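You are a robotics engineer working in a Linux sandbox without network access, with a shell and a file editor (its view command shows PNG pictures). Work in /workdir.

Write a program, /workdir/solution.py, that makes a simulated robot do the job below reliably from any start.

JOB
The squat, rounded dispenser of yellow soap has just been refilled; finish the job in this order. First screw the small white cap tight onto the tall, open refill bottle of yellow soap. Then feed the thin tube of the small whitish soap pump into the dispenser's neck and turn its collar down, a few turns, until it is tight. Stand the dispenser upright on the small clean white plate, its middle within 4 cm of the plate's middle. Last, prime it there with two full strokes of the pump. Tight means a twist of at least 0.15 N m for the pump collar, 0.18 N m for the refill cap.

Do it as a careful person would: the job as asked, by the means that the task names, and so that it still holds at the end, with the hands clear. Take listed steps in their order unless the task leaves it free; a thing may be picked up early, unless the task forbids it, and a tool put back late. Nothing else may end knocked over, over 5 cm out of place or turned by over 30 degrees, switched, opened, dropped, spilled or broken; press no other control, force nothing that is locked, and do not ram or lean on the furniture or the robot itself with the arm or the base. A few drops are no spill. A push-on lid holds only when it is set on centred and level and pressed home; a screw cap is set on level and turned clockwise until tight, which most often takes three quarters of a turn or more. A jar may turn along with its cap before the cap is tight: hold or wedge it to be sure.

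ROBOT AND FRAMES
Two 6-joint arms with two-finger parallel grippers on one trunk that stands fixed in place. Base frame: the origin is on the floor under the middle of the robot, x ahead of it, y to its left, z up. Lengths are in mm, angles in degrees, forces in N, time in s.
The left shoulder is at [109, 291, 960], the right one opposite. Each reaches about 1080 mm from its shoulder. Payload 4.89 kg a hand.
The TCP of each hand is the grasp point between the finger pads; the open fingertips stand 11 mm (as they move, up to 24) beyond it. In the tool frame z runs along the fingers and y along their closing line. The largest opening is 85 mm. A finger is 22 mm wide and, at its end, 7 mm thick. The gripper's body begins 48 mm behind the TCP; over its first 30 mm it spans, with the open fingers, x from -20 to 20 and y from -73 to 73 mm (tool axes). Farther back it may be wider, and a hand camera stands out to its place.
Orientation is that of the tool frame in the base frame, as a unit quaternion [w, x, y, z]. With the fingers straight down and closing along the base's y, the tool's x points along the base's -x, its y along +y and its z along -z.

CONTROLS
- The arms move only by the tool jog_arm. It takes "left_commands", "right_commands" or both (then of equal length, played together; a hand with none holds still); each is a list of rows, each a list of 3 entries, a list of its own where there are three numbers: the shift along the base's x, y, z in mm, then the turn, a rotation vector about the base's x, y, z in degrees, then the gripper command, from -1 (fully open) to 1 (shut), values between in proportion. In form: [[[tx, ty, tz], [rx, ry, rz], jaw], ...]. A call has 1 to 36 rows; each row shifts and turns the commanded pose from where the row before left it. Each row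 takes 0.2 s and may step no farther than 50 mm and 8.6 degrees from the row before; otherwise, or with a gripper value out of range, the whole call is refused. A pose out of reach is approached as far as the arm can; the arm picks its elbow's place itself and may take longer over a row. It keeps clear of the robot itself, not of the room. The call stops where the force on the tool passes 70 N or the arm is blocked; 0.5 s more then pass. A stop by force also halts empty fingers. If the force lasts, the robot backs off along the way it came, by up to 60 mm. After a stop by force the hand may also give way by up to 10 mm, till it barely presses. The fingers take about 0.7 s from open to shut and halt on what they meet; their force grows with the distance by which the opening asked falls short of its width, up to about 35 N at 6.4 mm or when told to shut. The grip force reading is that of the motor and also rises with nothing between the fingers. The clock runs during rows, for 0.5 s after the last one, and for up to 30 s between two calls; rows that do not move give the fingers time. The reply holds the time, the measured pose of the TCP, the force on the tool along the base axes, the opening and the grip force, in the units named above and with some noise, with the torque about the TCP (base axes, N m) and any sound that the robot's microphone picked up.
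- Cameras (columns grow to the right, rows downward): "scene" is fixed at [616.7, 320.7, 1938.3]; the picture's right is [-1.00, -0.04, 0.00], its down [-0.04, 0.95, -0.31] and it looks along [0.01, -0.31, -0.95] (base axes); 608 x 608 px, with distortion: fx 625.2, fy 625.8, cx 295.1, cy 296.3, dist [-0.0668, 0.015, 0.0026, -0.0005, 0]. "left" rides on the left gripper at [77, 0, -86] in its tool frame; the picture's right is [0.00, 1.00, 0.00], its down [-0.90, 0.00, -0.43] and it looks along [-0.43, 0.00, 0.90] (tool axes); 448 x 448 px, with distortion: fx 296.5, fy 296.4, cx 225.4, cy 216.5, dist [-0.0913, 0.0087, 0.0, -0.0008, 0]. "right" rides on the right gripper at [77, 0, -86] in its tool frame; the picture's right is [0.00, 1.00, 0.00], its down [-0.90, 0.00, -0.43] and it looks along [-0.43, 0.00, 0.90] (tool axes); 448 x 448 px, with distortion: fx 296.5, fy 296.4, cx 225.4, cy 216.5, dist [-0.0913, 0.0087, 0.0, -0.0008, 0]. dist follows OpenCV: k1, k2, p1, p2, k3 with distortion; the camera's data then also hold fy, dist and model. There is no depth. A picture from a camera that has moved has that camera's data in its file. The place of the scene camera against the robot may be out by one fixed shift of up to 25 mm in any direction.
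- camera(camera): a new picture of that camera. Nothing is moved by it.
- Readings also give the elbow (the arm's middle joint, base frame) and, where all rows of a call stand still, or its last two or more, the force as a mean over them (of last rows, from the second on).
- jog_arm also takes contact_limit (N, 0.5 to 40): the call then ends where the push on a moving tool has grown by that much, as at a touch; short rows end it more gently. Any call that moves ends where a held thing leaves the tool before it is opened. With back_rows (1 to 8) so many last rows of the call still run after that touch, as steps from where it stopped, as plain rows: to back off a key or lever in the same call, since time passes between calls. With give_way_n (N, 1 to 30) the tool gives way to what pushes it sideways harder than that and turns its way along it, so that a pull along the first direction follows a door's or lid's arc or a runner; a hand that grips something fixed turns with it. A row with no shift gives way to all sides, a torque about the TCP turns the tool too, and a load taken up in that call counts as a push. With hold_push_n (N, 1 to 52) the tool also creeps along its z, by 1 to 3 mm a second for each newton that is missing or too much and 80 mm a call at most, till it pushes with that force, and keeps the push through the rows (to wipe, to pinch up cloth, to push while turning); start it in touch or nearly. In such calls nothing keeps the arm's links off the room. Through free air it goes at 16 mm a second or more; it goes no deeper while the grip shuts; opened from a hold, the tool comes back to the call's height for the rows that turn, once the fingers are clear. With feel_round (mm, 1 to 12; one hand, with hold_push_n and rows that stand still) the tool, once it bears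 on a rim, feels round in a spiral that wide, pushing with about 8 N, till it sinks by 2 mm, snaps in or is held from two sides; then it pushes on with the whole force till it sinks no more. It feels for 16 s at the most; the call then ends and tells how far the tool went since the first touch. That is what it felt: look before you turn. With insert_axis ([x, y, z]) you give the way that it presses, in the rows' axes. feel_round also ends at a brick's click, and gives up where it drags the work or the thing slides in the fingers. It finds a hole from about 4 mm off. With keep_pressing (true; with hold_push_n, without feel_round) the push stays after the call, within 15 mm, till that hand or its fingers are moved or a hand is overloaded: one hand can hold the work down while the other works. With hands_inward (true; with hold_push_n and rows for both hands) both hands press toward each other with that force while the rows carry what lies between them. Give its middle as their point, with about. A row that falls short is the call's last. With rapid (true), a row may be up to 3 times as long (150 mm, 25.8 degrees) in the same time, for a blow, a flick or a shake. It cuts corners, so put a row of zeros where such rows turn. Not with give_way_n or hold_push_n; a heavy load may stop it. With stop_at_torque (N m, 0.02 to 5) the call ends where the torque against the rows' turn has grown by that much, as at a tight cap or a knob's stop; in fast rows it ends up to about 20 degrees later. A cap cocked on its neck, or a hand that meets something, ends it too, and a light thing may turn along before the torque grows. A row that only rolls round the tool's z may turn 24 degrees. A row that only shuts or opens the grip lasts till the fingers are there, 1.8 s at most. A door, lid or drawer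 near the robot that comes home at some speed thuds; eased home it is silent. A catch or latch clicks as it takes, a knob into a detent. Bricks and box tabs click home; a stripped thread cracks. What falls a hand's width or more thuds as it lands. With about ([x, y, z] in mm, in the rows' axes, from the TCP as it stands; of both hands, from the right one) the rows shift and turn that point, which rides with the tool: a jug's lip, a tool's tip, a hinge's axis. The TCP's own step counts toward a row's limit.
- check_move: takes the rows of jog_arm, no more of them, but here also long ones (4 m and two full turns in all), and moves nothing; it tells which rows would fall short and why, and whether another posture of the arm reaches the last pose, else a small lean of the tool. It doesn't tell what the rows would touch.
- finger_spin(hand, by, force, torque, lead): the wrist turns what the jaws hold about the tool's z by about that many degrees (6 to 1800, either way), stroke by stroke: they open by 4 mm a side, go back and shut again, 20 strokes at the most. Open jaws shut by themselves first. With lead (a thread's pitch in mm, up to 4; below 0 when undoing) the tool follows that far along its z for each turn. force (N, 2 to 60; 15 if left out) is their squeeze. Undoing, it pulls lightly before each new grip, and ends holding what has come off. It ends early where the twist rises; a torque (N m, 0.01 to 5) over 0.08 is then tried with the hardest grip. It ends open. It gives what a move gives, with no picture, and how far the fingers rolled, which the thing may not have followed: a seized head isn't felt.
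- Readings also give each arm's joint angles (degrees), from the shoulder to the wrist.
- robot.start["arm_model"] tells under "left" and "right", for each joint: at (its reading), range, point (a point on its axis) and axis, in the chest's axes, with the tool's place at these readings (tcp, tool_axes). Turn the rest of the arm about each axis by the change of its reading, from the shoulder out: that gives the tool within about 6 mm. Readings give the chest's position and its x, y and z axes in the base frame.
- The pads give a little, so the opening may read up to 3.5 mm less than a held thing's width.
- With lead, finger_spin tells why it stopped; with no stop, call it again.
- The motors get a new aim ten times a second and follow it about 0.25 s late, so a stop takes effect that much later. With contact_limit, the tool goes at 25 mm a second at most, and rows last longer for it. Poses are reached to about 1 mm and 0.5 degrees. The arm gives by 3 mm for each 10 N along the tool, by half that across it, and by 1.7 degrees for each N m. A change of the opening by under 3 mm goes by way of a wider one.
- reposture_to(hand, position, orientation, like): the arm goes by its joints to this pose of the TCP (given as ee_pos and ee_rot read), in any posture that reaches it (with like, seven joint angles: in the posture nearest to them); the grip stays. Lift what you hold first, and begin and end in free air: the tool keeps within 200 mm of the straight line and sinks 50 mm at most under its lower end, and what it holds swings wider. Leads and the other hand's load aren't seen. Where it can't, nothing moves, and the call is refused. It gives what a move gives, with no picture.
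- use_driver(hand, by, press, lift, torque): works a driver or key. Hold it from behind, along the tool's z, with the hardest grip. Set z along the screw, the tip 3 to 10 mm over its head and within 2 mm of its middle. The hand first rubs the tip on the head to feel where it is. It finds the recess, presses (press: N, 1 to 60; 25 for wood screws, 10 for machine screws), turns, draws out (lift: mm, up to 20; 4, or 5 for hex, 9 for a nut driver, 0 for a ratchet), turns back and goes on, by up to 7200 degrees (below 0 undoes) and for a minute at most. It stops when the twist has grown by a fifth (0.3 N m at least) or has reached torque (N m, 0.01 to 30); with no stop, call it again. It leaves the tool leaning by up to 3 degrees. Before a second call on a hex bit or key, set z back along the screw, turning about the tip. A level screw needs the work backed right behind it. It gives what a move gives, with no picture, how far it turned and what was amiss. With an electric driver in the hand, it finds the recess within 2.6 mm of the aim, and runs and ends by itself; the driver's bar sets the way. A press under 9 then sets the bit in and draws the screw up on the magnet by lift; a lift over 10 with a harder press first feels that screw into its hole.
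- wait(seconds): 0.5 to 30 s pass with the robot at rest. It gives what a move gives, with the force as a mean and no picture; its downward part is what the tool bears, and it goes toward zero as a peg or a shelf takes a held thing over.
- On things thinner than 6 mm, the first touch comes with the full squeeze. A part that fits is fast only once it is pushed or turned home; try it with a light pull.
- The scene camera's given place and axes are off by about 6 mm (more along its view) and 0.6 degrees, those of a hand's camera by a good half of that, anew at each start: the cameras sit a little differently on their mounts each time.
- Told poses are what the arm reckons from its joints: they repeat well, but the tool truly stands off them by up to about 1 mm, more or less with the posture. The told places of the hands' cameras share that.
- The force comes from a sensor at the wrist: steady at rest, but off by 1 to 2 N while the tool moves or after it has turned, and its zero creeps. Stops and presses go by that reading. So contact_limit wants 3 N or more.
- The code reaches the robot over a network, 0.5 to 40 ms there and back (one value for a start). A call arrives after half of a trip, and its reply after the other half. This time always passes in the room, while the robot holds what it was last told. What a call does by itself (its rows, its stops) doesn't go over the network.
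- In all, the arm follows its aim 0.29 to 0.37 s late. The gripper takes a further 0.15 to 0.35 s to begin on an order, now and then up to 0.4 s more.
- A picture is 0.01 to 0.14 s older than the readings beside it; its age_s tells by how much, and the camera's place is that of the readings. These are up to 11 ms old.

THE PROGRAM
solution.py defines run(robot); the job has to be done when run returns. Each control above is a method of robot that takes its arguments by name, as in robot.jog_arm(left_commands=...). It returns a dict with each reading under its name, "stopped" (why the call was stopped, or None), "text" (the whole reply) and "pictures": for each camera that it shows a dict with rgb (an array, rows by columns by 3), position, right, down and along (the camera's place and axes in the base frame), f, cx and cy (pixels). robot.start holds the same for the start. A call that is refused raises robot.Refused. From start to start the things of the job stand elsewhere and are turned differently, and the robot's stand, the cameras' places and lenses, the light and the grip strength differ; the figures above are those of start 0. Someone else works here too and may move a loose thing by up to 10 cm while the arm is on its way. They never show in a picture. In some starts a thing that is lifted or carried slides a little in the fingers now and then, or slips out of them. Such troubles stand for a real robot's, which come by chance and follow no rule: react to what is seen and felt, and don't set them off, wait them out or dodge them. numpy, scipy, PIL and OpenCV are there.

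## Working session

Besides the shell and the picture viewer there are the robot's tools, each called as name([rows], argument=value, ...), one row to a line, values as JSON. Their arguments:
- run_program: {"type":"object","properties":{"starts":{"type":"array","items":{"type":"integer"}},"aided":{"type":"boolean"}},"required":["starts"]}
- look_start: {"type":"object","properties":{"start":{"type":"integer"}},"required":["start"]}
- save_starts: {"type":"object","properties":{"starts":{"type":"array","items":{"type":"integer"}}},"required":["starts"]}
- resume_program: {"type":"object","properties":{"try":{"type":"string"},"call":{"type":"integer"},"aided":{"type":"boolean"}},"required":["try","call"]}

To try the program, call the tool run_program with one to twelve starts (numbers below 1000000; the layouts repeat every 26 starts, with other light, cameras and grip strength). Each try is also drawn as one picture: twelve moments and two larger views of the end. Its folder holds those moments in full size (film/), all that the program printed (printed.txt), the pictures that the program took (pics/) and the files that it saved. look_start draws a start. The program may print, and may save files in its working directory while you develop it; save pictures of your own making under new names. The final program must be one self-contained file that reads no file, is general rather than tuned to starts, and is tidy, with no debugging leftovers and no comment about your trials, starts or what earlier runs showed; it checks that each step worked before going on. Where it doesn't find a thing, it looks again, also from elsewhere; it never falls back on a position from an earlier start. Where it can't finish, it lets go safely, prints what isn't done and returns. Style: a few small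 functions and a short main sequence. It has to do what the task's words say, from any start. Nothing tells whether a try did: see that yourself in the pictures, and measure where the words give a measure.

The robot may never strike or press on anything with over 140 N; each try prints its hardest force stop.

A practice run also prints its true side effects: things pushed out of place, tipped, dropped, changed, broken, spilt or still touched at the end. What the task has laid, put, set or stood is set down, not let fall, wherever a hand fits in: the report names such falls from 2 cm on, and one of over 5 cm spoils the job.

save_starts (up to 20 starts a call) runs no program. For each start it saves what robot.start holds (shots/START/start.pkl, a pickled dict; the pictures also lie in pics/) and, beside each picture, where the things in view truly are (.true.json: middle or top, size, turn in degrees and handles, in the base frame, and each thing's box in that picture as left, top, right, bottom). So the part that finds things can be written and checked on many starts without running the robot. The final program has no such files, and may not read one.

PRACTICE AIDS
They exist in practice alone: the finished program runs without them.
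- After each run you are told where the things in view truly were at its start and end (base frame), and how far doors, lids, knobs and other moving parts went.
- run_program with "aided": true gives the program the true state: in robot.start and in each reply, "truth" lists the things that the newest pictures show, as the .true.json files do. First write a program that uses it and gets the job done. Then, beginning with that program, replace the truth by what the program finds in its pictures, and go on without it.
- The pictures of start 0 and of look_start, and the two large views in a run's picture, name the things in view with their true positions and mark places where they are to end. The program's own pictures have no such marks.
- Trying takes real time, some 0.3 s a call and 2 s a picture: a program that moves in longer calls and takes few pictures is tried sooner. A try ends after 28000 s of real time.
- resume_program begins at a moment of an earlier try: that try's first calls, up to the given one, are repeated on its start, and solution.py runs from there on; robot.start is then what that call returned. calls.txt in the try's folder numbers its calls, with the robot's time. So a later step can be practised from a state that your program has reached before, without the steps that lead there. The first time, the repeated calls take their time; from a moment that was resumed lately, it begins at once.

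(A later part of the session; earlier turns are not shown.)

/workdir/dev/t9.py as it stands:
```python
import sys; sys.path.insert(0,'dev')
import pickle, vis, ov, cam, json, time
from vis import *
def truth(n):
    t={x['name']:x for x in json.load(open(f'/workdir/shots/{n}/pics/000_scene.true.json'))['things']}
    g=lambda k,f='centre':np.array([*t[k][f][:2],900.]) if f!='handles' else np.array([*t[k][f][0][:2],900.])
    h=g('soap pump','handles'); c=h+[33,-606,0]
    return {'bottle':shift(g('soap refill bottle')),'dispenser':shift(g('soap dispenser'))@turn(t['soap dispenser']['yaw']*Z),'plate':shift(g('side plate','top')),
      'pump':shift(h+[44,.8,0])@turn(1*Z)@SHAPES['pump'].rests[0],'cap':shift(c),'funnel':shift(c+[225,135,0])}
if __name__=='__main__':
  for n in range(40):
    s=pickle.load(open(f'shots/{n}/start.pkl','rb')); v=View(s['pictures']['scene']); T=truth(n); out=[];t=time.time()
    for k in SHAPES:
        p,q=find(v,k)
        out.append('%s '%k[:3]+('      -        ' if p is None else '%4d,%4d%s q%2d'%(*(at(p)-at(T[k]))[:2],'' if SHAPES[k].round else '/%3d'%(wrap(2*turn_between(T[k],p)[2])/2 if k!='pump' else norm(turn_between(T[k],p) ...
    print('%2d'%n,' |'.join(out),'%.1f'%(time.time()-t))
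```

```bash
cd /workdir && cat src/e_steps.py; cat dev/hook.py; cat tr.sh
```

```text
# ---------------------------------------------------------------- looking

def survey(cell):
    """Bring the places of all things up to date with the scene camera. Gives the names of those seen."""
    view, seen = cell.view(), []
    used = [CLOSURES[vessel].part for vessel in cell.mounted] + [arm.load for arm in cell.arms]
    for name in SHAPES:
        pose = None if name in used else find(view, name, cell.things)
        if pose is not None:
            seen.append(name)
            if name not in cell.things or differ(name, pose, cell.things[name], 12):
                cell.things[name] = pose
    return seen


def map_counter(cell, view):
    """Find the counter's front edge, and whatever stands on it besides the known things."""
    ground = np.dstack([*np.meshgrid(np.arange(380.0, 1200, 4), np.arange(-600.0, 700, 4))])
    pixels = view.pixels(np.insert(ground, 2, COUNTER, axis=2))
    shade = np.log(view.read("light", pixels) + 0.04)[60:260, :75]
    cell.edge = ground[0, np.argmax(np.median(shade[:, :-3] - shade[:, 3:], axis=0)) + 2, 0]
    bare = View(view.picture, cell.scene_fix, np.vstack([view.cover, cell.obstacles() + (0, 0, 0, 18)]))
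    points = np.insert(ground[::8, ::8], 2, COUNTER + 50, axis=2)
    pixels = bare.pixels(points)
    taken = (bare.read("white", pixels) > 0.55) & (bare.read("clear", pixels) > 0.99) & (points[..., 0] > cell.edge + 250)
    taken &= norm(points - at(cell.things["plate"]), axis=2) > 120
    cell.clutter = np.vstack([np.insert(points[taken] + z * Z, 3, 30, axis=1) for z in (-20, 30)])


def calibrate(cell):
    """Correct the hand cameras by the counter's grain, then the scene camera by what they see."""
    scene, views = cell.view(), []
    for arm in cell.arms:
        centre = np.array([680, 200, COUNTER + 270]) * arm.mirror
        own = []
        for side, roll in ((1, 70), (-1, 70), (-1, -70), (1, -70)):
            point = centre + 55 * side * Y * arm.mirror
            travel(cell, arm, aim(point, arm.easy_heading(centre) + roll * arm.mirror[1]))
            own.append(cell.view(arm))
        travel(cell, arm, arm.rest)
        arm.camera_fix = mount_fix(own, centre)
        views += [View(view.picture, arm.camera_fix, view.cover) for view in own]
    pixels, points = [], []
    for name in ("pump", "cap", "dispenser", "bottle"):
        rough = find(scene, name, cell.things)
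        if rough is not None:
            exact = find(min(views, key=lambda view: norm(view.pixels(at(rough)) - (224, 170))), name, cell.things)
            if exact is not None and norm(at(exact) - at(rough)) < 60:
                cell.things[name] = exact
                pixels.append(scene.pixels(at(rough)))
                points.append(at(exact))
    if len(points) < 2:
        raise Trouble("the cameras do not agree on the things")
    cell.scene_fix = solve_fix(lambda fix: View(scene.picture, fix).pixels(np.array(points)) - pixels, 8, 0.25)
    survey(cell)
    search(cell, "plate")
    map_counter(cell, cell.view())


def look_down(cell, arm, point, height):
    """A view from about straight above a point, the fingers this high over it."""
    other = cell.other(arm)
    obstacles = np.vstack([cell.obstacles(), other.spheres(other.pose if other.load else other.rest)])
    poses = [(lean / 5, aim(point, heading, lean, height) @ shift(-(70 + lean) * X))
             for lean, heading in product((0, 20, 40), range(0, 360, 20))]
    travel(cell, arm, choose([(cost + strain(arm, pose) + len(line(arm.pose, pose)) / 4, pose) for cost, pose in poses],
                             lambda pose: cell.room(arm, [pose], obstacles), "look from above"))
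    return cell.view(arm)


def search(cell, *names):
    """Make sure of the places of these things; look with the hand cameras for those that the scene camera misses."""
    missing = set(names) - set(survey(cell))
    spots = [at(cell.things[name]) for name in missing if name in cell.things]
    spots += [np.array([cell.edge + x, y, COUNTER]) for x, y in product((90, 260), (-130, -380, 130, 380))]
    for spot in spots:
        if missing:
            view = look_down(cell, cell.arms[int(spot[1] < 0)], spot, 260)
            found = {name: pose for name in missing if (pose := find(view, name, cell.things)) is not None}
            cell.things.update(found)
            missing -= set(found)
    if missing:
        raise Trouble(f"cannot find the {' and the '.join(missing)}")


def confirm(cell, view, name, tolerance):
    """Make sure that a thing is still about where it was. Gives its pose as it is seen now."""
    before, pose = cell.things[name], find(view, name, cell.things)
    if pose is None or differ(name, pose, before, tolerance):
        cell.things[name] = before if pose is None else pose
        raise Trouble(f"the {name} is no longer where it was")
    return pose


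def inspect_load(cell, arm, near):
    """Hold a small part over bare counter near a tool pose and see how it sits in the fingers."""
    shape, other = SHAPES[arm.load], cell.other(arm)
    load, obstacles = placed(arm.hold, shape.spheres), np.vstack([cell.obstacles(), other.spheres(other.pose)])

    def backdrop(pose):
        eye = np.append(apply(pose, CAMERA), 0)
        rays = placed(pose, load) - eye
        shadow = np.vstack([eye + rays * (COUNTER + z - eye[2]) / rays[:, 2:3] for z in (0, 70, 140)])
        return max(-gap(shadow, cell.obstacles()), (cell.edge + shadow[:, 3] - shadow[:, 0]).max(), -10) / 4

    poses = [shift(turn(heading * Z)[:3, 0] * distance) @ near for heading, distance in product(range(0, 360, 30), (70, 120, 170))]
    travel(cell, arm, choose([(backdrop(pose) + norm(at(pose) - at(near)) / 50, pose) for pose in poses],
                             lambda pose: cell.room(arm, [pose], obstacles, load=load), f"look at the {arm.load}"))
    arm.hold = fit_in_hand(cell.view(arm), shape, arm.pose, arm.hold)


# ---------------------------------------------------------------- handling

def take(cell, arm, name, grip):
    """Go near a thing, look at it once more and grip it."""
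    planned = cell.things[name]
    arm.opening = gape(name)
    travel(cell, arm, grip @ BACK)
    cell.things[name] = confirm(cell, cell.view(arm), name, 15)
    grip = cell.things[name] @ inv(planned) @ grip
    arm.move(grip @ shift(-70 * Z), grip, pace=12)
    arm.close(name, cell.things[name])


def release(arm):
    arm.open(gape(arm.load))
    arm.move(arm.pose @ BACK, pace=15)


def carry(cell, name, targets, lift):
    """Bring a vessel, low over the counter, to one of the target poses and set it down there."""
    arm, way = plan_carry(cell, name, targets, lift)
    for each in cell.arms:
        if each.load and not (each is arm and np.allclose(way[0], arm.pose)):
            release(each)
    travel(cell, cell.other(arm), cell.other(arm).rest)
    if not arm.load:
        take(cell, arm, name, way[0])
    try:
        arm.move(shift(lift * Z) @ arm.pose, pace=5)
        arm.move(*way[2:4], pace=20)
        if not arm.lower(lift + 6, 5):
            raise Trouble(f"the {name} did not touch down")
    finally:
        cell.things[name] = standing(arm.pose @ arm.hold, targets[0][2, 3])
    release(arm)


def make_room(cell, vessel):
    """A plan for closing a vessel, which is first moved a little if there is no room for that where it stands."""
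    plan, pose = plan_either_way(cell, vessel), cell.things[vessel]
    if plan:
        return plan
    yaws = [0] if SHAPES[vessel].round else range(-90, 90, 30)
    moves = sorted(product(range(-200, 201, 40), range(-280, 281, 40), yaws), key=lambda move: norm(np.multiply(move, (1, 1, 0.5))))
    for x, y, yaw in moves[1:]:
        trial, target = copy(cell), shift((x, y, 0)) @ pose @ turn(yaw * Z)
        trial.things, trial.margin = {**cell.things, vessel: target}, 10
        if target[0, 3] > cell.edge + 70 and gap(cell.bulk(vessel, target), cell.obstacles(vessel)) > AMPLE \
                and plan_either_way(trial, vessel) and can_carry(cell, vessel, target):
            carry(cell, vessel, [target], LOW)
            plan = plan_either_way(cell, vessel)
            break
    if not plan:
        raise Trouble(f"there is no room to close the {vessel}")
    return plan


def set_on(cell, plan, vessel):
    """Pick up the vessel's cap or pump and lower it over the neck, down to the thread."""
    arm, closure = plan.worker, CLOSURES[vessel]
    take(cell, arm, closure.part, plan.pick)
    cell.put_back = cell.things.pop(closure.part)
    arm.move(arm.pose @ BACK, pace=20)
    inspect_load(cell, arm, shift(closure.hover[2] * Z) @ plan.put)
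    seat = shift(at(cell.things[vessel]) + (SHAPES[vessel].top - closure.depth) * Z)
    seat = seat @ turn(bearing((plan.put @ arm.hold)[:3, 0]) * Z)
    hover, near, home = (seat @ shift(offset) @ inv(arm.hold) for offset in (closure.hover, 28 * Z, -4 * Z))
    travel(cell, arm, hover)
    arm.way_out = hover
    arm.move(near, home, pace=4, contact_limit=4)
    for _ in range(2):
        if 4 < (arm.pose @ arm.hold - seat)[2, 3] < closure.depth + 25:
            arm.jog([np.zeros(6)] * 3, hold_push_n=5, feel_round=4, insert_axis=[0, 0, -1])
    if (arm.pose @ arm.hold - seat)[2, 3] > 4:
        raise Trouble(f"the {closure.part} did not go over the neck")
    cell.mounted[vessel] = inv(cell.things[vessel]) @ seat
    arm.open(gape(closure.part))
    arm.move(arm.pose @ shift(-(SHAPES[closure.part].top + 12) * Z), pace=15)


def snug(arm):
    """Turn the held part on in small steps until the twist at rest shows that it is tight."""
    name = arm.load
    arm.open(SHAPES[name].width + 6)
    slack, twists = arm.read("moment")[2], []
    arm.close(name, arm.pose)
    while len(twists) < 18 and max(twists, default=0) < 0.38:
        arm.jog([[0, 0, 0, 0, 0, -2]] + [np.zeros(6)] * 2)
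        twists.append(arm.read("moment")[2] - slack)
    return twists[-1] >= 0.38 or min(twists[-5:]) > 0.21


def screw(cell, arm, vessel):
    """Turn the part that sits on a held vessel clockwise, stroke by stroke, until it is tight."""
    part, seat = CLOSURES[vessel].part, cell.things[vessel] @ cell.mounted[vessel]
    clear, easy = shift((SHAPES[part].top + 6) * Z), arm.easy_heading(at(seat))
    heading = easy + 90 if SHAPES[part].round else easy + 150 - (easy + 150 - bearing(seat[:3, 0])) % 180
    point, turned = at(seat) + 28 * Z, 0
    arm.opening = gape(part)
    travel(cell, arm, clear @ aim(point, heading))
    while turned < 1100:
        arm.move(aim(point - turned / 360 * PITCH * Z, heading), pace=15)
        arm.close(part, arm.pose)
        wrist = arm.read("joint angles")[-1]
        stiff = arm.roll(easy - 90 - heading, 12, hold_push_n=4, stop_at_torque=0.3)
        stroke = abs(arm.read("joint angles")[-1] - wrist)
        tight = stiff and snug(arm)
        turned, heading = turned + stroke, heading - stroke
        arm.open(gape(part))
        arm.move(clear @ arm.pose, pace=25)
        if tight:
            return
        if heading < easy - 20:
            arm.roll(180)
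            heading += 180
    raise Trouble(f"the {part} turns without getting tight")


def close_vessel(cell, vessel):
    search(cell, vessel, *([] if vessel in cell.mounted else [CLOSURES[vessel].part]))
    plan = make_room(cell, vessel)
    take(cell, plan.holder, vessel, plan.hold)
    top = at(cell.things[vessel]) + SHAPES[vessel].top * Z
    cell.things[vessel] = confirm(cell, look_down(cell, plan.worker, top, 50), vessel, 10)
    plan.holder.hold = inv(plan.holder.pose) @ cell.things[vessel]
    if vessel not in cell.mounted:
        set_on(cell, plan, vessel)
    screw(cell, plan.worker, vessel)
    travel(cell, plan.worker, plan.worker.rest)
    return plan.holder


def stroke_pump(arm, top):
    """Press the pump's head from this tool pose down to its stop and let it come up again."""
    arm.move(shift(5 * Z) @ top, pace=5)
    idle = arm.read("ft_force")[2]
    arm.move(shift(-18 * Z) @ top, pace=4)
    depth = 18
    while arm.read("ft_force")[2] - idle < 18 and depth < 28:
        arm.jog([[0, 0, -2, 0, 0, 0]] + [np.zeros(6)] * 2)
        depth += 2
    full = (top - arm.pose)[2, 3] > 10 and arm.read("ft_force")[2] - idle > 15
    arm.jog([[0, 0, (depth + 6) / 6, 0, 0, 0]] * 6 + [np.zeros(6)] * 3)
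    if not full:
        raise Trouble("the pump did not make a full stroke")


# ---------------------------------------------------------------- the job

def cap_bottle(cell):
    release(close_vessel(cell, "bottle"))


def fit_pump(cell):
    close_vessel(cell, "dispenser")


def stand_on_plate(cell):
    search(cell, "plate")
    well = at(cell.things["plate"]) + 6 * Z
    if norm(at(cell.things["dispenser"]) - well) > 25:
        carry(cell, "dispenser", [shift(well) @ turn(yaw * Z) for yaw in range(0, 360, 20)], 28)


def prime(cell):
    head = at(cell.things["dispenser"]) + 161 * Z
    options = [(abs(lean - 45) / 5 + strain(arm, pose) + len(line(arm.pose, pose)) / 4, (arm, pose, heading))
               for arm, heading, lean in product(cell.arms, range(-80, 81, 10), (35, 45, 55))
               for pose in [aim(head + 20 * Z, heading, lean) @ shift((-11, 0, -24))]]

    def approach(pose, heading):
        return [shift(-90 * turn(heading * Z)[:3, 0]) @ pose, pose, shift(-40 * Z) @ pose]

    arm, over, heading = choose(options, lambda option: cell.room(option[0], approach(*option[1:]), cell.obstacles("dispenser")),
                                "press the pump")
    travel(cell, arm, approach(over, heading)[0])
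    seen = confirm(cell, cell.view(arm), "dispenser", 15)
    arm.opening = 0
    arm.move(shift(at(seen) - at(cell.things["dispenser"])) @ over, pace=15)
    if not arm.lower(28, 3):
        raise Trouble("the pump's head was not felt")
    top = arm.pose
    while cell.strokes < 2:
        stroke_pump(arm, top)
        cell.strokes += 1
    arm.move(shift(20 * Z) @ arm.pose @ BACK)


def clear_hands(cell):
    """Set down and let go of whatever is held, and take both arms back."""
    for arm in sorted(cell.arms, key=lambda each: each.load in CLOSURES):
        if arm.load:
            release(arm)
        arm.opening = OPEN
        travel(cell, arm, arm.rest)


STEPS = ((calibrate, "look over the counter"), (cap_bottle, "screw the cap onto the refill bottle"),
         (fit_pump, "screw the pump into the dispenser"), (stand_on_plate, "stand the dispenser on the plate"),
         (prime, "prime the pump with two strokes"))


def attempt(cell, step, tries=4):
    """Do a step; after trouble, let go and begin it anew. Tells whether it worked."""
    for _ in range(tries):
        try:
            step(cell)
            return True
        except (Trouble, cell.robot.Refused) as trouble:
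            print(f"{step.__name__}: {trouble}")
            with suppress(Trouble, cell.robot.Refused):
                clear_hands(cell)
    return False


def run(robot):
    cell = Cell(robot)
    for index, (step, _) in enumerate(STEPS):
        if not attempt(cell, step):
            print("Not done: " + "; ".join(words for _, words in STEPS[index:]))
            return
    attempt(cell, clear_hands)


# ================= development hooks =================
import pickle, time as _time, traceback as _tb
np.set_printoptions(precision=1, suppress=True, linewidth=200)
_NAMES = {'bottle': 'soap refill bottle', 'dispenser': 'soap dispenser', 'cap': 'refill cap', 'pump': 'soap pump', 'plate': 'side plate'}
_G = {'truth': {}, 'pics': [], 'cell': None, 't': 0, 'f': None}
def _log(*a):
    print('%6.1f' % _G['t'], *a, file=_G['f'], flush=True)
def _true(name):
    t = _G['truth'].get(_NAMES.get(name))
    if not t: return None
    if name == 'pump':
        return np.array(t['handles'][0]) + 44 * np.array(t['axis'])
    if name == 'plate': return np.array([*t['top'][:2], 900.])
    return np.array([*t['centre'][:2], t['foot_top_z'][0]])
def _tinfo(name):
    t = _G['truth'].get(_NAMES.get(name)) or {}
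    return {k: t[k] for k in ('yaw', 'tilt', 'axis', 'now') if k in t}
class _Spy:
    def __init__(s, r):
        s.r = r; s.start = r.start; s.Refused = r.Refused; s.note(r.start)
    def note(s, rep):
        for t in rep.get('truth') or []: _G['truth'][t['name']] = t
        _G['t'] = rep.get('t', _G['t'])
    def where(s):
        return '>'.join(f.name for f in _tb.extract_stack()[:-2] if f.name not in ('run', 'attempt', 'jog', 'w', '<module>', 'view') and 'solution' in f.filename)
    def camera(s, **k):
        rep = s.r.camera(**k); s.note(rep); c = _G['cell']
        _G['pics'].append(dict(cam=k['camera'], pic=rep['pictures'][k['camera']], truth=dict(_G['truth']), where=s.where(), things=dict(c.things), t=_G['t'], edge=c.edge, clutter=c.clutter, scene_fix=c.scene_fix, mounted=dict(c.mounted),
            arms={a.side: dict(pose=a.pose, opening=a.opening, load=a.load, hold=a.hold, fix=a.camera_fix) for a in c.arms}))
        _log('PIC', len(_G['pics']) - 1, k['camera'], s.where())
        return rep
    def jog_arm(s, **k):
        rep = s.r.jog_arm(**k); s.note(rep); h = 'left' if 'left_commands' in k else 'right'
        a = _G['cell'].arms[h == 'right']; ex = ''
        if a.load and _true(a.load) is not None:
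            P = Arm(None, rep, h).pose; ex = '%s err %s %s' % (a.load, at(P @ a.hold) - _true(a.load), list(_tinfo(a.load).values()))
        snd = [l for l in rep['text'].split('\n') if not l.startswith(('left_', 'right_', 'chest', 't:')) and 'joints allow' not in l and 'stopped in' not in l and not l.startswith('truth')]
        _log(h[0], s.where(), len(k[h + '_commands']), rep[h + '_ee_pos'], 'F', rep[h + '_ft_force'], 'Mz', rep[h + '_moment'][2], 'w', rep[h + '_width'], 'j7', rep[h + '_joint angles'][-1], ex, (rep['stopped'] or '')[:110], str(snd)[:200] if snd else '')
        return rep
    def __getattr__(s, n): return getattr(s.r, n)
def _wrap(name, after):
    f = globals()[name]
    def w(*a, **k):
        t = _time.process_time(); r = f(*a, **k); after(r, _time.process_time() - t, *a, **k); return r
    globals()[name] = w
def _after_find(r, dt, view, name, *a, **k):
    tr = _true(name)
    _log('   find', name, None if r is None else (at(r), int(bearing(r[:3, 2 if name == 'pump' else 0])), 'q%.2f' % fit(view, SHAPES[name], r, on_counter(SHAPES[name], r))[1]), '' if r is None or tr is None else 'err %s' % (at(r) - tr), _tinfo(name) or '')
_wrap('find', _after_find)
_wrap('solve_fix', lambda r, dt, m, *a: _log('   fix', at(r), turn_between(np.eye(4), r).round(2).tolist(), len(m(r)), 'res %.2f' % np.median(abs(m(r)))))
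_wrap('fit_in_hand', lambda r, dt, v, s, tool, hold: _log('   in hand', at(hold), '->', at(r), turn_between(hold, r)))
_wrap('map_counter', lambda r, dt, c, v: _log('   edge', c.edge, len(c.clutter)))
_ci = Cell.__init__
def _init(s, r): _G['cell'] = s; _ci(s, r)
Cell.__init__ = _init
_ti = Trouble.__init__
_run = run
_print = print
def print(*a, **k):
    _print(*a, **k)
    if 'file' not in k: _log('PRINT', *a)
def run(robot):
    _G['f'] = open('trace.txt', 'w')
    try:
        _run(_Spy(robot))
    finally:
        _print('sim time', _G['t']); _G['f'].close()
        pickle.dump(_G['pics'], open('log.pkl', 'wb'))
#!/bin/bash
# tr.sh RUNDIRGLOB PATTERN [width]
for d in runs/$1; do echo "== $d"; sed -e 's/cap_bottle>//; s/fit_pump>//; s/close_vessel>//; s/array(//g; s/, /,/g; s/  */ /g; s/stopped in row/row/; s/the force on the tool changed.*/TOUCH/; s/the torque grew.*/TORQUE/' $d/trace.txt | grep -E "$2" | cut -c1-${3:-200}; done
```

```bash
cd /workdir && ls runs dev v | head -120; cat dev/pv.py; cat dev/fake.py; cat dev/ov.py
```

```text
dev:
V0.pkl
base.py
cam.py
e1.py
e2.py
e3.py
e4.py
e5.py
e6.py
e7.py
e8.py
fake.py
hook.py
kin.py
m40.py
mont.py
ov.py
pv.py
sf.py
t1.py
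t10.py
t11.py
t12.py
t2.py
t3.py
t4.py
t5.py
t6.py
t7.py
t8.py
t9.py
vis.py
x1.py

runs:
003_start0
004_start1
005_start1
006_start1
007_start1
008_start1
009_start1
010_start1
011_start0
011_start12
011_start14
011_start3
012_start1

v:
a.png
m0.png
m18.png
m9.png
import sys; sys.path.insert(0,'dev')
import pickle, glob, vis, ov
from vis import *
np.set_printoptions(precision=1,suppress=True,linewidth=200)
NAMES = {'bottle': 'soap refill bottle', 'dispenser': 'soap dispenser', 'cap': 'refill cap', 'pump': 'soap pump', 'plate': 'side plate'}
def logs(pat):
    for d in sorted(glob.glob('runs/'+pat)):
        try: L=pickle.load(open(d+'/log.pkl','rb'))
        except FileNotFoundError: continue
        for i,e in enumerate(L): e['id']=d[5:].replace('start','')+':%d'%i; yield e
def view(e):
    cover=np.vstack([Arm(None,None,h).spheres(a['pose'],a['opening']) for h,a in e['arms'].items()])
    return View(e['pic'],e['scene_fix'] if e['cam']=='scene' else e['arms'][e['cam']]['fix'],cover)
def tpose(e,name):
    t=e['truth'].get(NAMES[name])
    if not t: return None
    if name=='pump':
        z=-np.array(t['axis']); z/=norm(z); h=np.array(t['handles'][0]); x=np.array(t['centre'])-h; x-=z*(x@z); x/=norm(x)
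        P=shift(h-44*z); P[:3,:3]=np.c_[x,np.cross(z,x),z]; return P
    if name=='plate': return shift([*t['top'][:2],900])
    return shift([*t['centre'][:2],t['foot_top_z'][0]])@turn(t['yaw']*Z*(name=='dispenser'))
def full(e,extra=()):
    v=view(e); im=np.array(e['pic']['rgb'])[:,:,::-1].copy()
    cs=cv2.findContours((v.layers['clear']<1).astype(np.uint8),cv2.RETR_LIST,cv2.CHAIN_APPROX_NONE)[0]; cv2.drawContours(im,cs,-1,(0,0,255),1)
    T=list(e['things'].items())+[(a['load'],a['pose']@a['hold']) for a in e['arms'].values() if a['load'] and a['load'] not in e['things']]+list(extra)
    for n,p in T:
        if (at(p)-at(v.pose))@v.pose[:3,2]<30: continue
        pts,_=outline(v,SHAPES[n],p)
        if len(pts):
            for q in v.pixels(apply(p,pts))[::2]: cv2.circle(im,(int(round(q[0])),int(round(q[1]))),0,(0,255,0),-1)
    if e['cam']=='scene':
        for q in (v.pixels(e['clutter'][:,:3]) if len(e['clutter']) else []): cv2.circle(im,(int(q[0]),int(q[1])),2,(255,0,255),-1)
    im=cv2.resize(im,(448,448),interpolation=cv2.INTER_AREA)
    cv2.putText(im,e['id']+' '+e['cam']+' '+'>'.join(e['where'].split('>')[-2:]),(3,14),0,.5,(255,255,0),1); return im
if __name__=='__main__':
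    import re
    E=[e for e in logs(sys.argv[1]) if re.search(sys.argv[2],e['id']+' '+e['where']+' ')]
    E=eval('E[%s]'%(sys.argv[3] if len(sys.argv)>3 else ':12')); ov.save([full(e) for e in E],min(4,len(E)))
import sys; sys.path.insert(0,'dev')
from t9 import *
import traceback
np.set_printoptions(precision=0,suppress=True,linewidth=200)
class Fake:
    class Refused(Exception): pass
    def __init__(s,n,jit=None):
        s.start=pickle.load(open(f'shots/{n}/start.pkl','rb')); s.T=truth(n); s.st=dict(s.start); s.t=0; s.turned=0; s.pics=0; s.log=[]
        s.P={h:Arm(None,s.st,h).pose for h in HANDS}; s.edge=s.T['cap'][0,3]-160; s.top=None
        h=at(s.T['pump'])
        s.clutter=np.array([[h[0]+x,h[1]+y,z,30] for x in range(200,480,32) for y in range(-105,300,32) for z in (930,980)],float)
        if jit is not None:
            rng=np.random.default_rng(jit); k=rng.choice(['cap','pump','bottle','dispenser','plate'])
            while True:
                P=shift(turn(rng.uniform(0,360)*Z)[:3,0]*rng.uniform(40,100))@turn_about(at(s.T[k]),rng.uniform(-25,25)*Z*(not SHAPES[k].round))@s.T[k]
                b=placed(P,SHAPES[k].spheres)
                if (b[:,0]-b[:,3]).min()>s.edge and gap(b,np.vstack([s.clutter]+[placed(p,SHAPES[j].spheres) for j,p in s.T.items() if j!=k]))>10: break
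            s.T[k]=P; s.log.append('%s %s'%(k,at(P)[:2]))
    def camera(s,camera): s.pics+=1; return {'pictures':{camera:s.start['pictures'][camera]}}
    def jog_arm(s,**k):
        h='left' if 'left_commands' in k else 'right'; rows=k[h+'_commands']; st=None; fr=[f.name for f in traceback.extract_stack()]
        s.t+=.5+.2*len(rows)+(1 if len(rows)==1 else 0)
        for a,b,j in rows:
            assert norm(a)<=50 and (norm(b)<=8.6 or (norm(a)==0 and norm(b)<=24)),(a,b)
            s.P[h]=shift(a)@turn_about(at(s.P[h]),b)@s.P[h]
        f=sys._getframe(2); arm=s.cell.arms[h=='right']
        if 'close' in fr: s.st[h+'_width']=SHAPES[f.f_locals['name']].width
        elif not arm.load: s.st[h+'_width']=(1-j)*42.5
        if 'contact_limit' in k: st='force on the tool changed'; s.P[h]=shift((4 if 'set_on' in fr else 6)*Z)@s.P[h]; s.top=s.P[h][2,3]
        if arm.load in CLOSURES and 'carry' in fr: s.T[arm.load]=s.P[h]@arm.hold
        if 'stop_at_torque' in k:
            s.turned-=sum(r[1][2] for r in rows)
            if s.turned>500: st='torque grew'; s.turned=0
        s.st[h+'_moment']=[0,0,.5 if 'snug' in fr and arm.load else 0]
        s.st[h+'_ft_force']=[0,0,max(0,s.top-s.P[h][2,3]) if 'stroke_pump' in fr else 0]
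        s.st[h+'_ee_pos']=at(s.P[h]).tolist(); s.st[h+'_ee_rot']=np.roll(Rotation.from_matrix(s.P[h][:3,:3]).as_quat(),1).tolist()
        s.st[h+'_joint angles']=list(arm.posture(s.P[h])[0]); s.st['stopped']=st; s.st['text']=''
        return dict(s.st)
def go(n,jit=None):
    F=Fake(n,jit)
    vis.find=lambda view,name,known,*a,**k:F.T[name]
    vis.mount_fix=vis.solve_fix=lambda *a:np.eye(4)
    vis.fit_in_hand=lambda v,s,t,h:h
    def mc(c,v): c.edge,c.clutter=F.edge,F.clutter
    vis.map_counter=mc
    def init(c,r): F.cell=c; CI(c,r)
    Cell.__init__=init
    def ca(cell,name,targets,lift):
        p=cell.things[name]; t=F.t; CA(cell,name,targets,lift); q=cell.things[name]; F.log.append('%s%s/%d(%ds)'%(name[:3],(at(q)-at(p))[:2],turn_between(p,q)[2],F.t-t))
    vis.carry=ca
    vis.print=lambda *a:F.log.append('!!'+' '.join(map(str,a)))
    t=time.time(); vis.run(F); return '%s %s sim %d pics %d cpu %.1f %s'%(n,jit,F.t,F.pics,time.time()-t,' '.join(dict.fromkeys(F.log)))
CI=Cell.__init__; CA=vis.carry
if __name__=='__main__':
    from multiprocessing import Pool
    jobs=[(n,None) for n in range(26)] if len(sys.argv)<2 else [(j%26,j) for j in range(int(sys.argv[1]),int(sys.argv[2]))]
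    for r in Pool(2).starmap(go,jobs): print(r[:300])
import numpy as np, cv2
def crop(M,view,shape,pose,size=300,extra=(),layer=None,margin=1.25,label='',gamma=.8):
    pts,_=M.outline(view,shape,pose); px=view.pixels(M.apply(pose,pts))
    allp=np.vstack([px]+[view.pixels(e) for e in extra])
    c=(allp.min(0)+allp.max(0))/2; half=np.ptp(allp,axis=0).max()/2*margin+4
    s=size/(2*half); A=np.array([[s,0,size/2-s*c[0]],[0,s,size/2-s*c[1]]])
    src=(255*(np.array(view.picture['rgb'])[:,:,::-1]/255.)**gamma).astype(np.uint8) if layer is None else cv2.cvtColor((view.layers[layer]*300).clip(0,255).astype(np.uint8),cv2.COLOR_GRAY2BGR)
    im=cv2.warpAffine(src,A,(size,size),flags=cv2.INTER_CUBIC)
    for p in allp:
        q=A[:,:2]@p+A[:,2]; cv2.circle(im,(int(round(q[0])),int(round(q[1]))),0,(0,255,0),-1) if size<=300 else cv2.circle(im,(int(round(q[0])),int(round(q[1]))),1,(0,255,0),-1)
    cv2.putText(im,label,(3,14),0,.5,(255,255,0),1)
    return im
def save(ims,cols,name='v/a.png'):
    ims=list(ims)
    while len(ims)%cols: ims.append(ims[0]*0)
    cv2.imwrite(name,np.vstack([np.hstack(ims[i:i+cols]) for i in range(0,len(ims),cols)]))
```

View /workdir/start0/pics/000_scene.png

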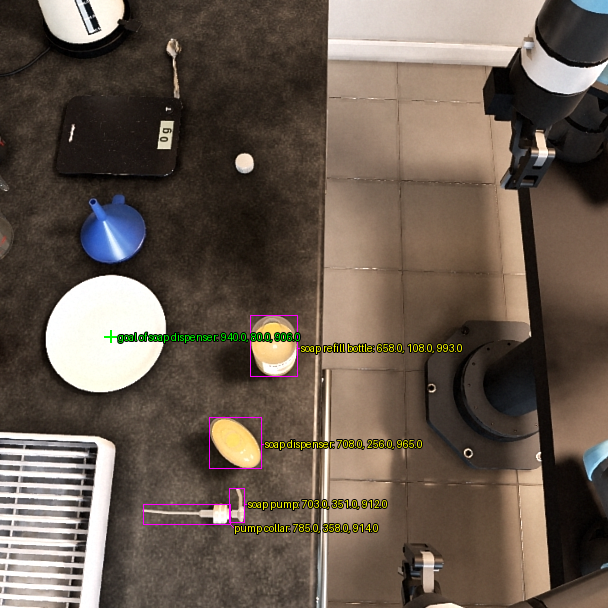

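```bash
cd /workdir && ./tr.sh '011_start0' '.' 170 | head -70; python3 dev/pv.py '011_start*' 'look_down|take|inspect' ':12'
```

```text
== runs/011_start0
 0.0 PIC 0 scene calibrate
 2.7 l calibrate>travel>move 10 [680.1,254.7,1170.1] F [1.3,0.3,0.9] Mz 0.12 w 85.3 j7 64.9 
 2.7 PIC 1 left calibrate
 4.3 l calibrate>travel>move 5 [680.4,145.6,1169.8] F [1.5,0.3,1.0] Mz 0.12 w 85.3 j7 74.5 
 4.3 PIC 2 left calibrate
 9.0 l calibrate>travel>move 20 [680.0,145.6,1170.1] F [-1.5,-0.8,-1.3] Mz -0.12 w 85.3 j7 -65.1 
 9.0 PIC 3 left calibrate
 10.6 l calibrate>travel>move 5 [679.7,255.4,1169.9] F [-1.4,-0.3,-0.8] Mz -0.12 w 85.3 j7 -74.7 
 10.6 PIC 4 left calibrate
 13.7 l calibrate>travel>move 12 [369.4,449.8,1200.1] F [0.3,0.0,0.2] Mz 0.02 w 85.3 j7 -31.4 
 13.7 fix [2.2 4.6 6.7] [-0.01,0.08,-0.24] 498 res 0.11
 16.8 r calibrate>travel>move 11 [680.3,-255.4,1170.0] F [0.8,-1.6,0.3] Mz -0.12 w 85.3 j7 65.1 
 16.8 PIC 5 right calibrate
 18.4 r calibrate>travel>move 5 [680.0,-144.9,1170.1] F [0.6,-1.6,0.8] Mz -0.11 w 85.3 j7 74.8 
 18.4 PIC 6 right calibrate
 23.1 r calibrate>travel>move 20 [680.0,-145.1,1170.1] F [-0.9,2.0,-0.9] Mz 0.1 w 85.3 j7 -65.1 
 23.1 PIC 7 right calibrate
 24.7 r calibrate>travel>move 5 [679.8,-254.9,1169.6] F [-0.8,2.0,-0.7] Mz 0.11 w 85.3 j7 -74.7 
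 24.7 PIC 8 right calibrate
 27.7 r calibrate>travel>move 12 [369.8,-449.1,1199.8] F [0.2,0.1,0.2] Mz -0.01 w 85.3 j7 -31.1 
 27.7 fix [ 2.5 4. -8.2] [-0.23,-0.06,0.24] 753 res 0.09
 27.7 find pump ([741.8,342.1,914. ]),-178,'q0.99') err [ 0.8 -14.8 0. ] {'axis': [1.0,0.02,0.0],'now': -0.0}
 27.7 find pump ([739.4,357.2,914. ]),-178,'q0.98') err [-1.6 0.3 0. ] {'axis': [1.0,0.02,0.0],'now': -0.0}
 27.7 find cap ([ 736.4,-279.2, 900. ]),0,'q1.00') err [ 6.4 -29.2 0. ] {'yaw': -90.0,'tilt': 0}
 27.7 find cap ([ 729.3,-251.3, 900. ]),0,'q1.00') err [-0.7 -1.3 0. ] {'yaw': -90.0,'tilt': 0}
 27.7 find dispenser ([710.4,240.1,900. ]),142,'q0.71') err [ 2.4 -15.9 -0. ] {'yaw': 139.0,'tilt': 0}
 27.7 find dispenser ([707.6,255.5,900. ]),138,'q0.96') err [-0.4 -0.5 0. ] {'yaw': 139.0,'tilt': 0}
 27.7 find bottle ([660.1, 85.8,900. ]),0,'q1.00') err [ 2.1 -22.2 0. ] {'yaw': -138.0,'tilt': 0}
 27.7 find bottle ([657.9,107.4,900. ]),0,'q0.98') err [-0.1 -0.6 0. ] {'yaw': -138.0,'tilt': 0}
 27.7 fix [ 0.5 20.4 15. ] [-0.1,0.07,0.4] 4 res 0.20
 27.7 PIC 9 scene calibrate>survey
 27.7 find bottle ([657.3,106.8,900. ]),0,'q1.00') err [-0.7 -1.2 0. ] {'yaw': -138.0,'tilt': 0}
 27.7 find dispenser ([707.4,255.2,900. ]),138,'q1.00') err [-0.6 -0.8 0. ] {'yaw': 139.0,'tilt': 0}
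 27.7 find cap ([ 729.5,-251.1, 900. ]),0,'q1.00') err [-0.5 -1.1 0. ] {'yaw': -90.0,'tilt': 0}
 27.7 find pump ([740. ,357.1,914. ]),-178,'q1.00') err [-1. 0.2 0. ] {'axis': [1.0,0.02,0.0],'now': -0.0}
 27.7 find plate ([940.7, 78.7,900. ]),0,'q1.00') err [ 0.7 -1.3 0. ] {'yaw': -90.0}
 27.7 find funnel ([ 955.9,-106.7, 900. ]),0,'q0.94') 
 27.7 PIC 10 scene calibrate>search>survey
 27.7 find bottle ([657.3,106.8,900. ]),0,'q1.00') err [-0.7 -1.2 0. ] {'yaw': -138.0,'tilt': 0}
 27.7 find dispenser ([707.3,255.1,900. ]),137,'q1.00') err [-0.7 -0.9 0. ] {'yaw': 139.0,'tilt': 0}
 27.7 find cap ([ 729.4,-251.1, 900. ]),0,'q1.00') err [-0.6 -1.1 0. ] {'yaw': -90.0,'tilt': 0}
 27.7 find pump ([740. ,357.1,914. ]),-178,'q1.00') err [-1. 0.2 0. ] {'axis': [1.0,0.02,0.0],'now': -0.0}
 27.7 find plate ([940.7, 78.7,900. ]),0,'q1.00') err [ 0.7 -1.3 0. ] {'yaw': -90.0}
 27.7 find funnel ([ 955.8,-106.7, 900. ]),0,'q0.94') 
 27.7 PIC 11 scene calibrate
 27.7 edge 580.0 86
 27.7 PIC 12 scene search>survey
 27.7 find bottle ([657.3,106.8,900. ]),0,'q1.00') err [-0.7 -1.2 0. ] {'yaw': -138.0,'tilt': 0}
 27.7 find dispenser ([707.4,255.2,900. ]),138,'q1.00') err [-0.6 -0.8 0. ] {'yaw': 139.0,'tilt': 0}
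 27.7 find cap ([ 729.4,-251.1, 900. ]),0,'q1.00') err [-0.6 -1.1 0. ] {'yaw': -90.0,'tilt': 0}
 27.7 find pump ([740. ,357.1,914. ]),-178,'q1.00') err [-1. 0.2 0. ] {'axis': [1.0,0.02,0.0],'now': -0.0}
 27.7 find plate ([940.7, 78.7,900. ]),0,'q1.00') err [ 0.7 -1.3 0. ] {'yaw': -90.0}
 27.7 find funnel ([ 955.9,-106.7, 900. ]),0,'q0.94') 
 34.2 l take>travel>move 12 [586.2,133.9,1027.5] F [-3.7,1.7,-2.1] Mz 0.0 w 85.3 j7 -2.8 
 34.2 PIC 13 left take
 34.2 find bottle ([660.4,107.7,900. ]),0,'q0.84') err [ 2.4 -0.3 0. ] {'yaw': -138.0,'tilt': 0}
 36.7 l take>move 9 [655.9,109.1,994.7] F [-3.4,2.2,-2.6] Mz -0.08 w 85.3 j7 -2.5 
 38.7 l take>close 1 [655.9,109.0,994.8] F [-3.6,1.8,-2.6] Mz -0.03 w 65.5 j7 -2.5 
 42.3 r look_down>travel>move 15 [672.4,38.5,1135.8] F [1.0,-1.9,0.6] Mz -0.12 w 85.3 j7 106.9 
 42.3 PIC 14 right look_down
 42.3 find bottle ([663.9,107.8,900. ]),0,'q0.60') err [ 5.9 -0.2 0. ] {'yaw': -137.0,'tilt': 0}
 45.7 r set_on>take>travel>move 13 [729.8,-251.7,1006.5] F [0.1,0.2,0.0] Mz -0.01 w 58.5 j7 2.9 
 45.7 PIC 15 right set_on>take
 45.7 find cap ([ 730. ,-250.9, 900. ]),0,'q1.00') err [ 0. -0.9 0. ] {'yaw': -90.0,'tilt': 0}
 48.1 r set_on>take>move 9 [730.1,-250.6,926.4] F [0.0,-0.3,0.0] Mz -0.01 w 58.0 j7 3.0 
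 50.1 r set_on>take>close 1 [730.2,-250.8,926.4] F [-0.1,-0.2,0.1] Mz -0.02 w 32.8 j7 3.1 
 51.9 r set_on>move 6 [730.0,-250.8,1006.5] F [-0.2,-0.1,-0.3] Mz -0.02 w 32.8 j7 3.1 cap err [-0.2 0.2 0.1] [-90.0,0] 
 54.3 r set_on>inspect_load>travel>move 9 [572.9,-40.5,1132.5] F [-0.5,0.4,-0.4] Mz 0.03 w 32.8 j7 4.2 cap err [-0.2 -0.6 0.1] [-70.0,0] 
 54.3 PIC 16 right set_on>inspect_load
```

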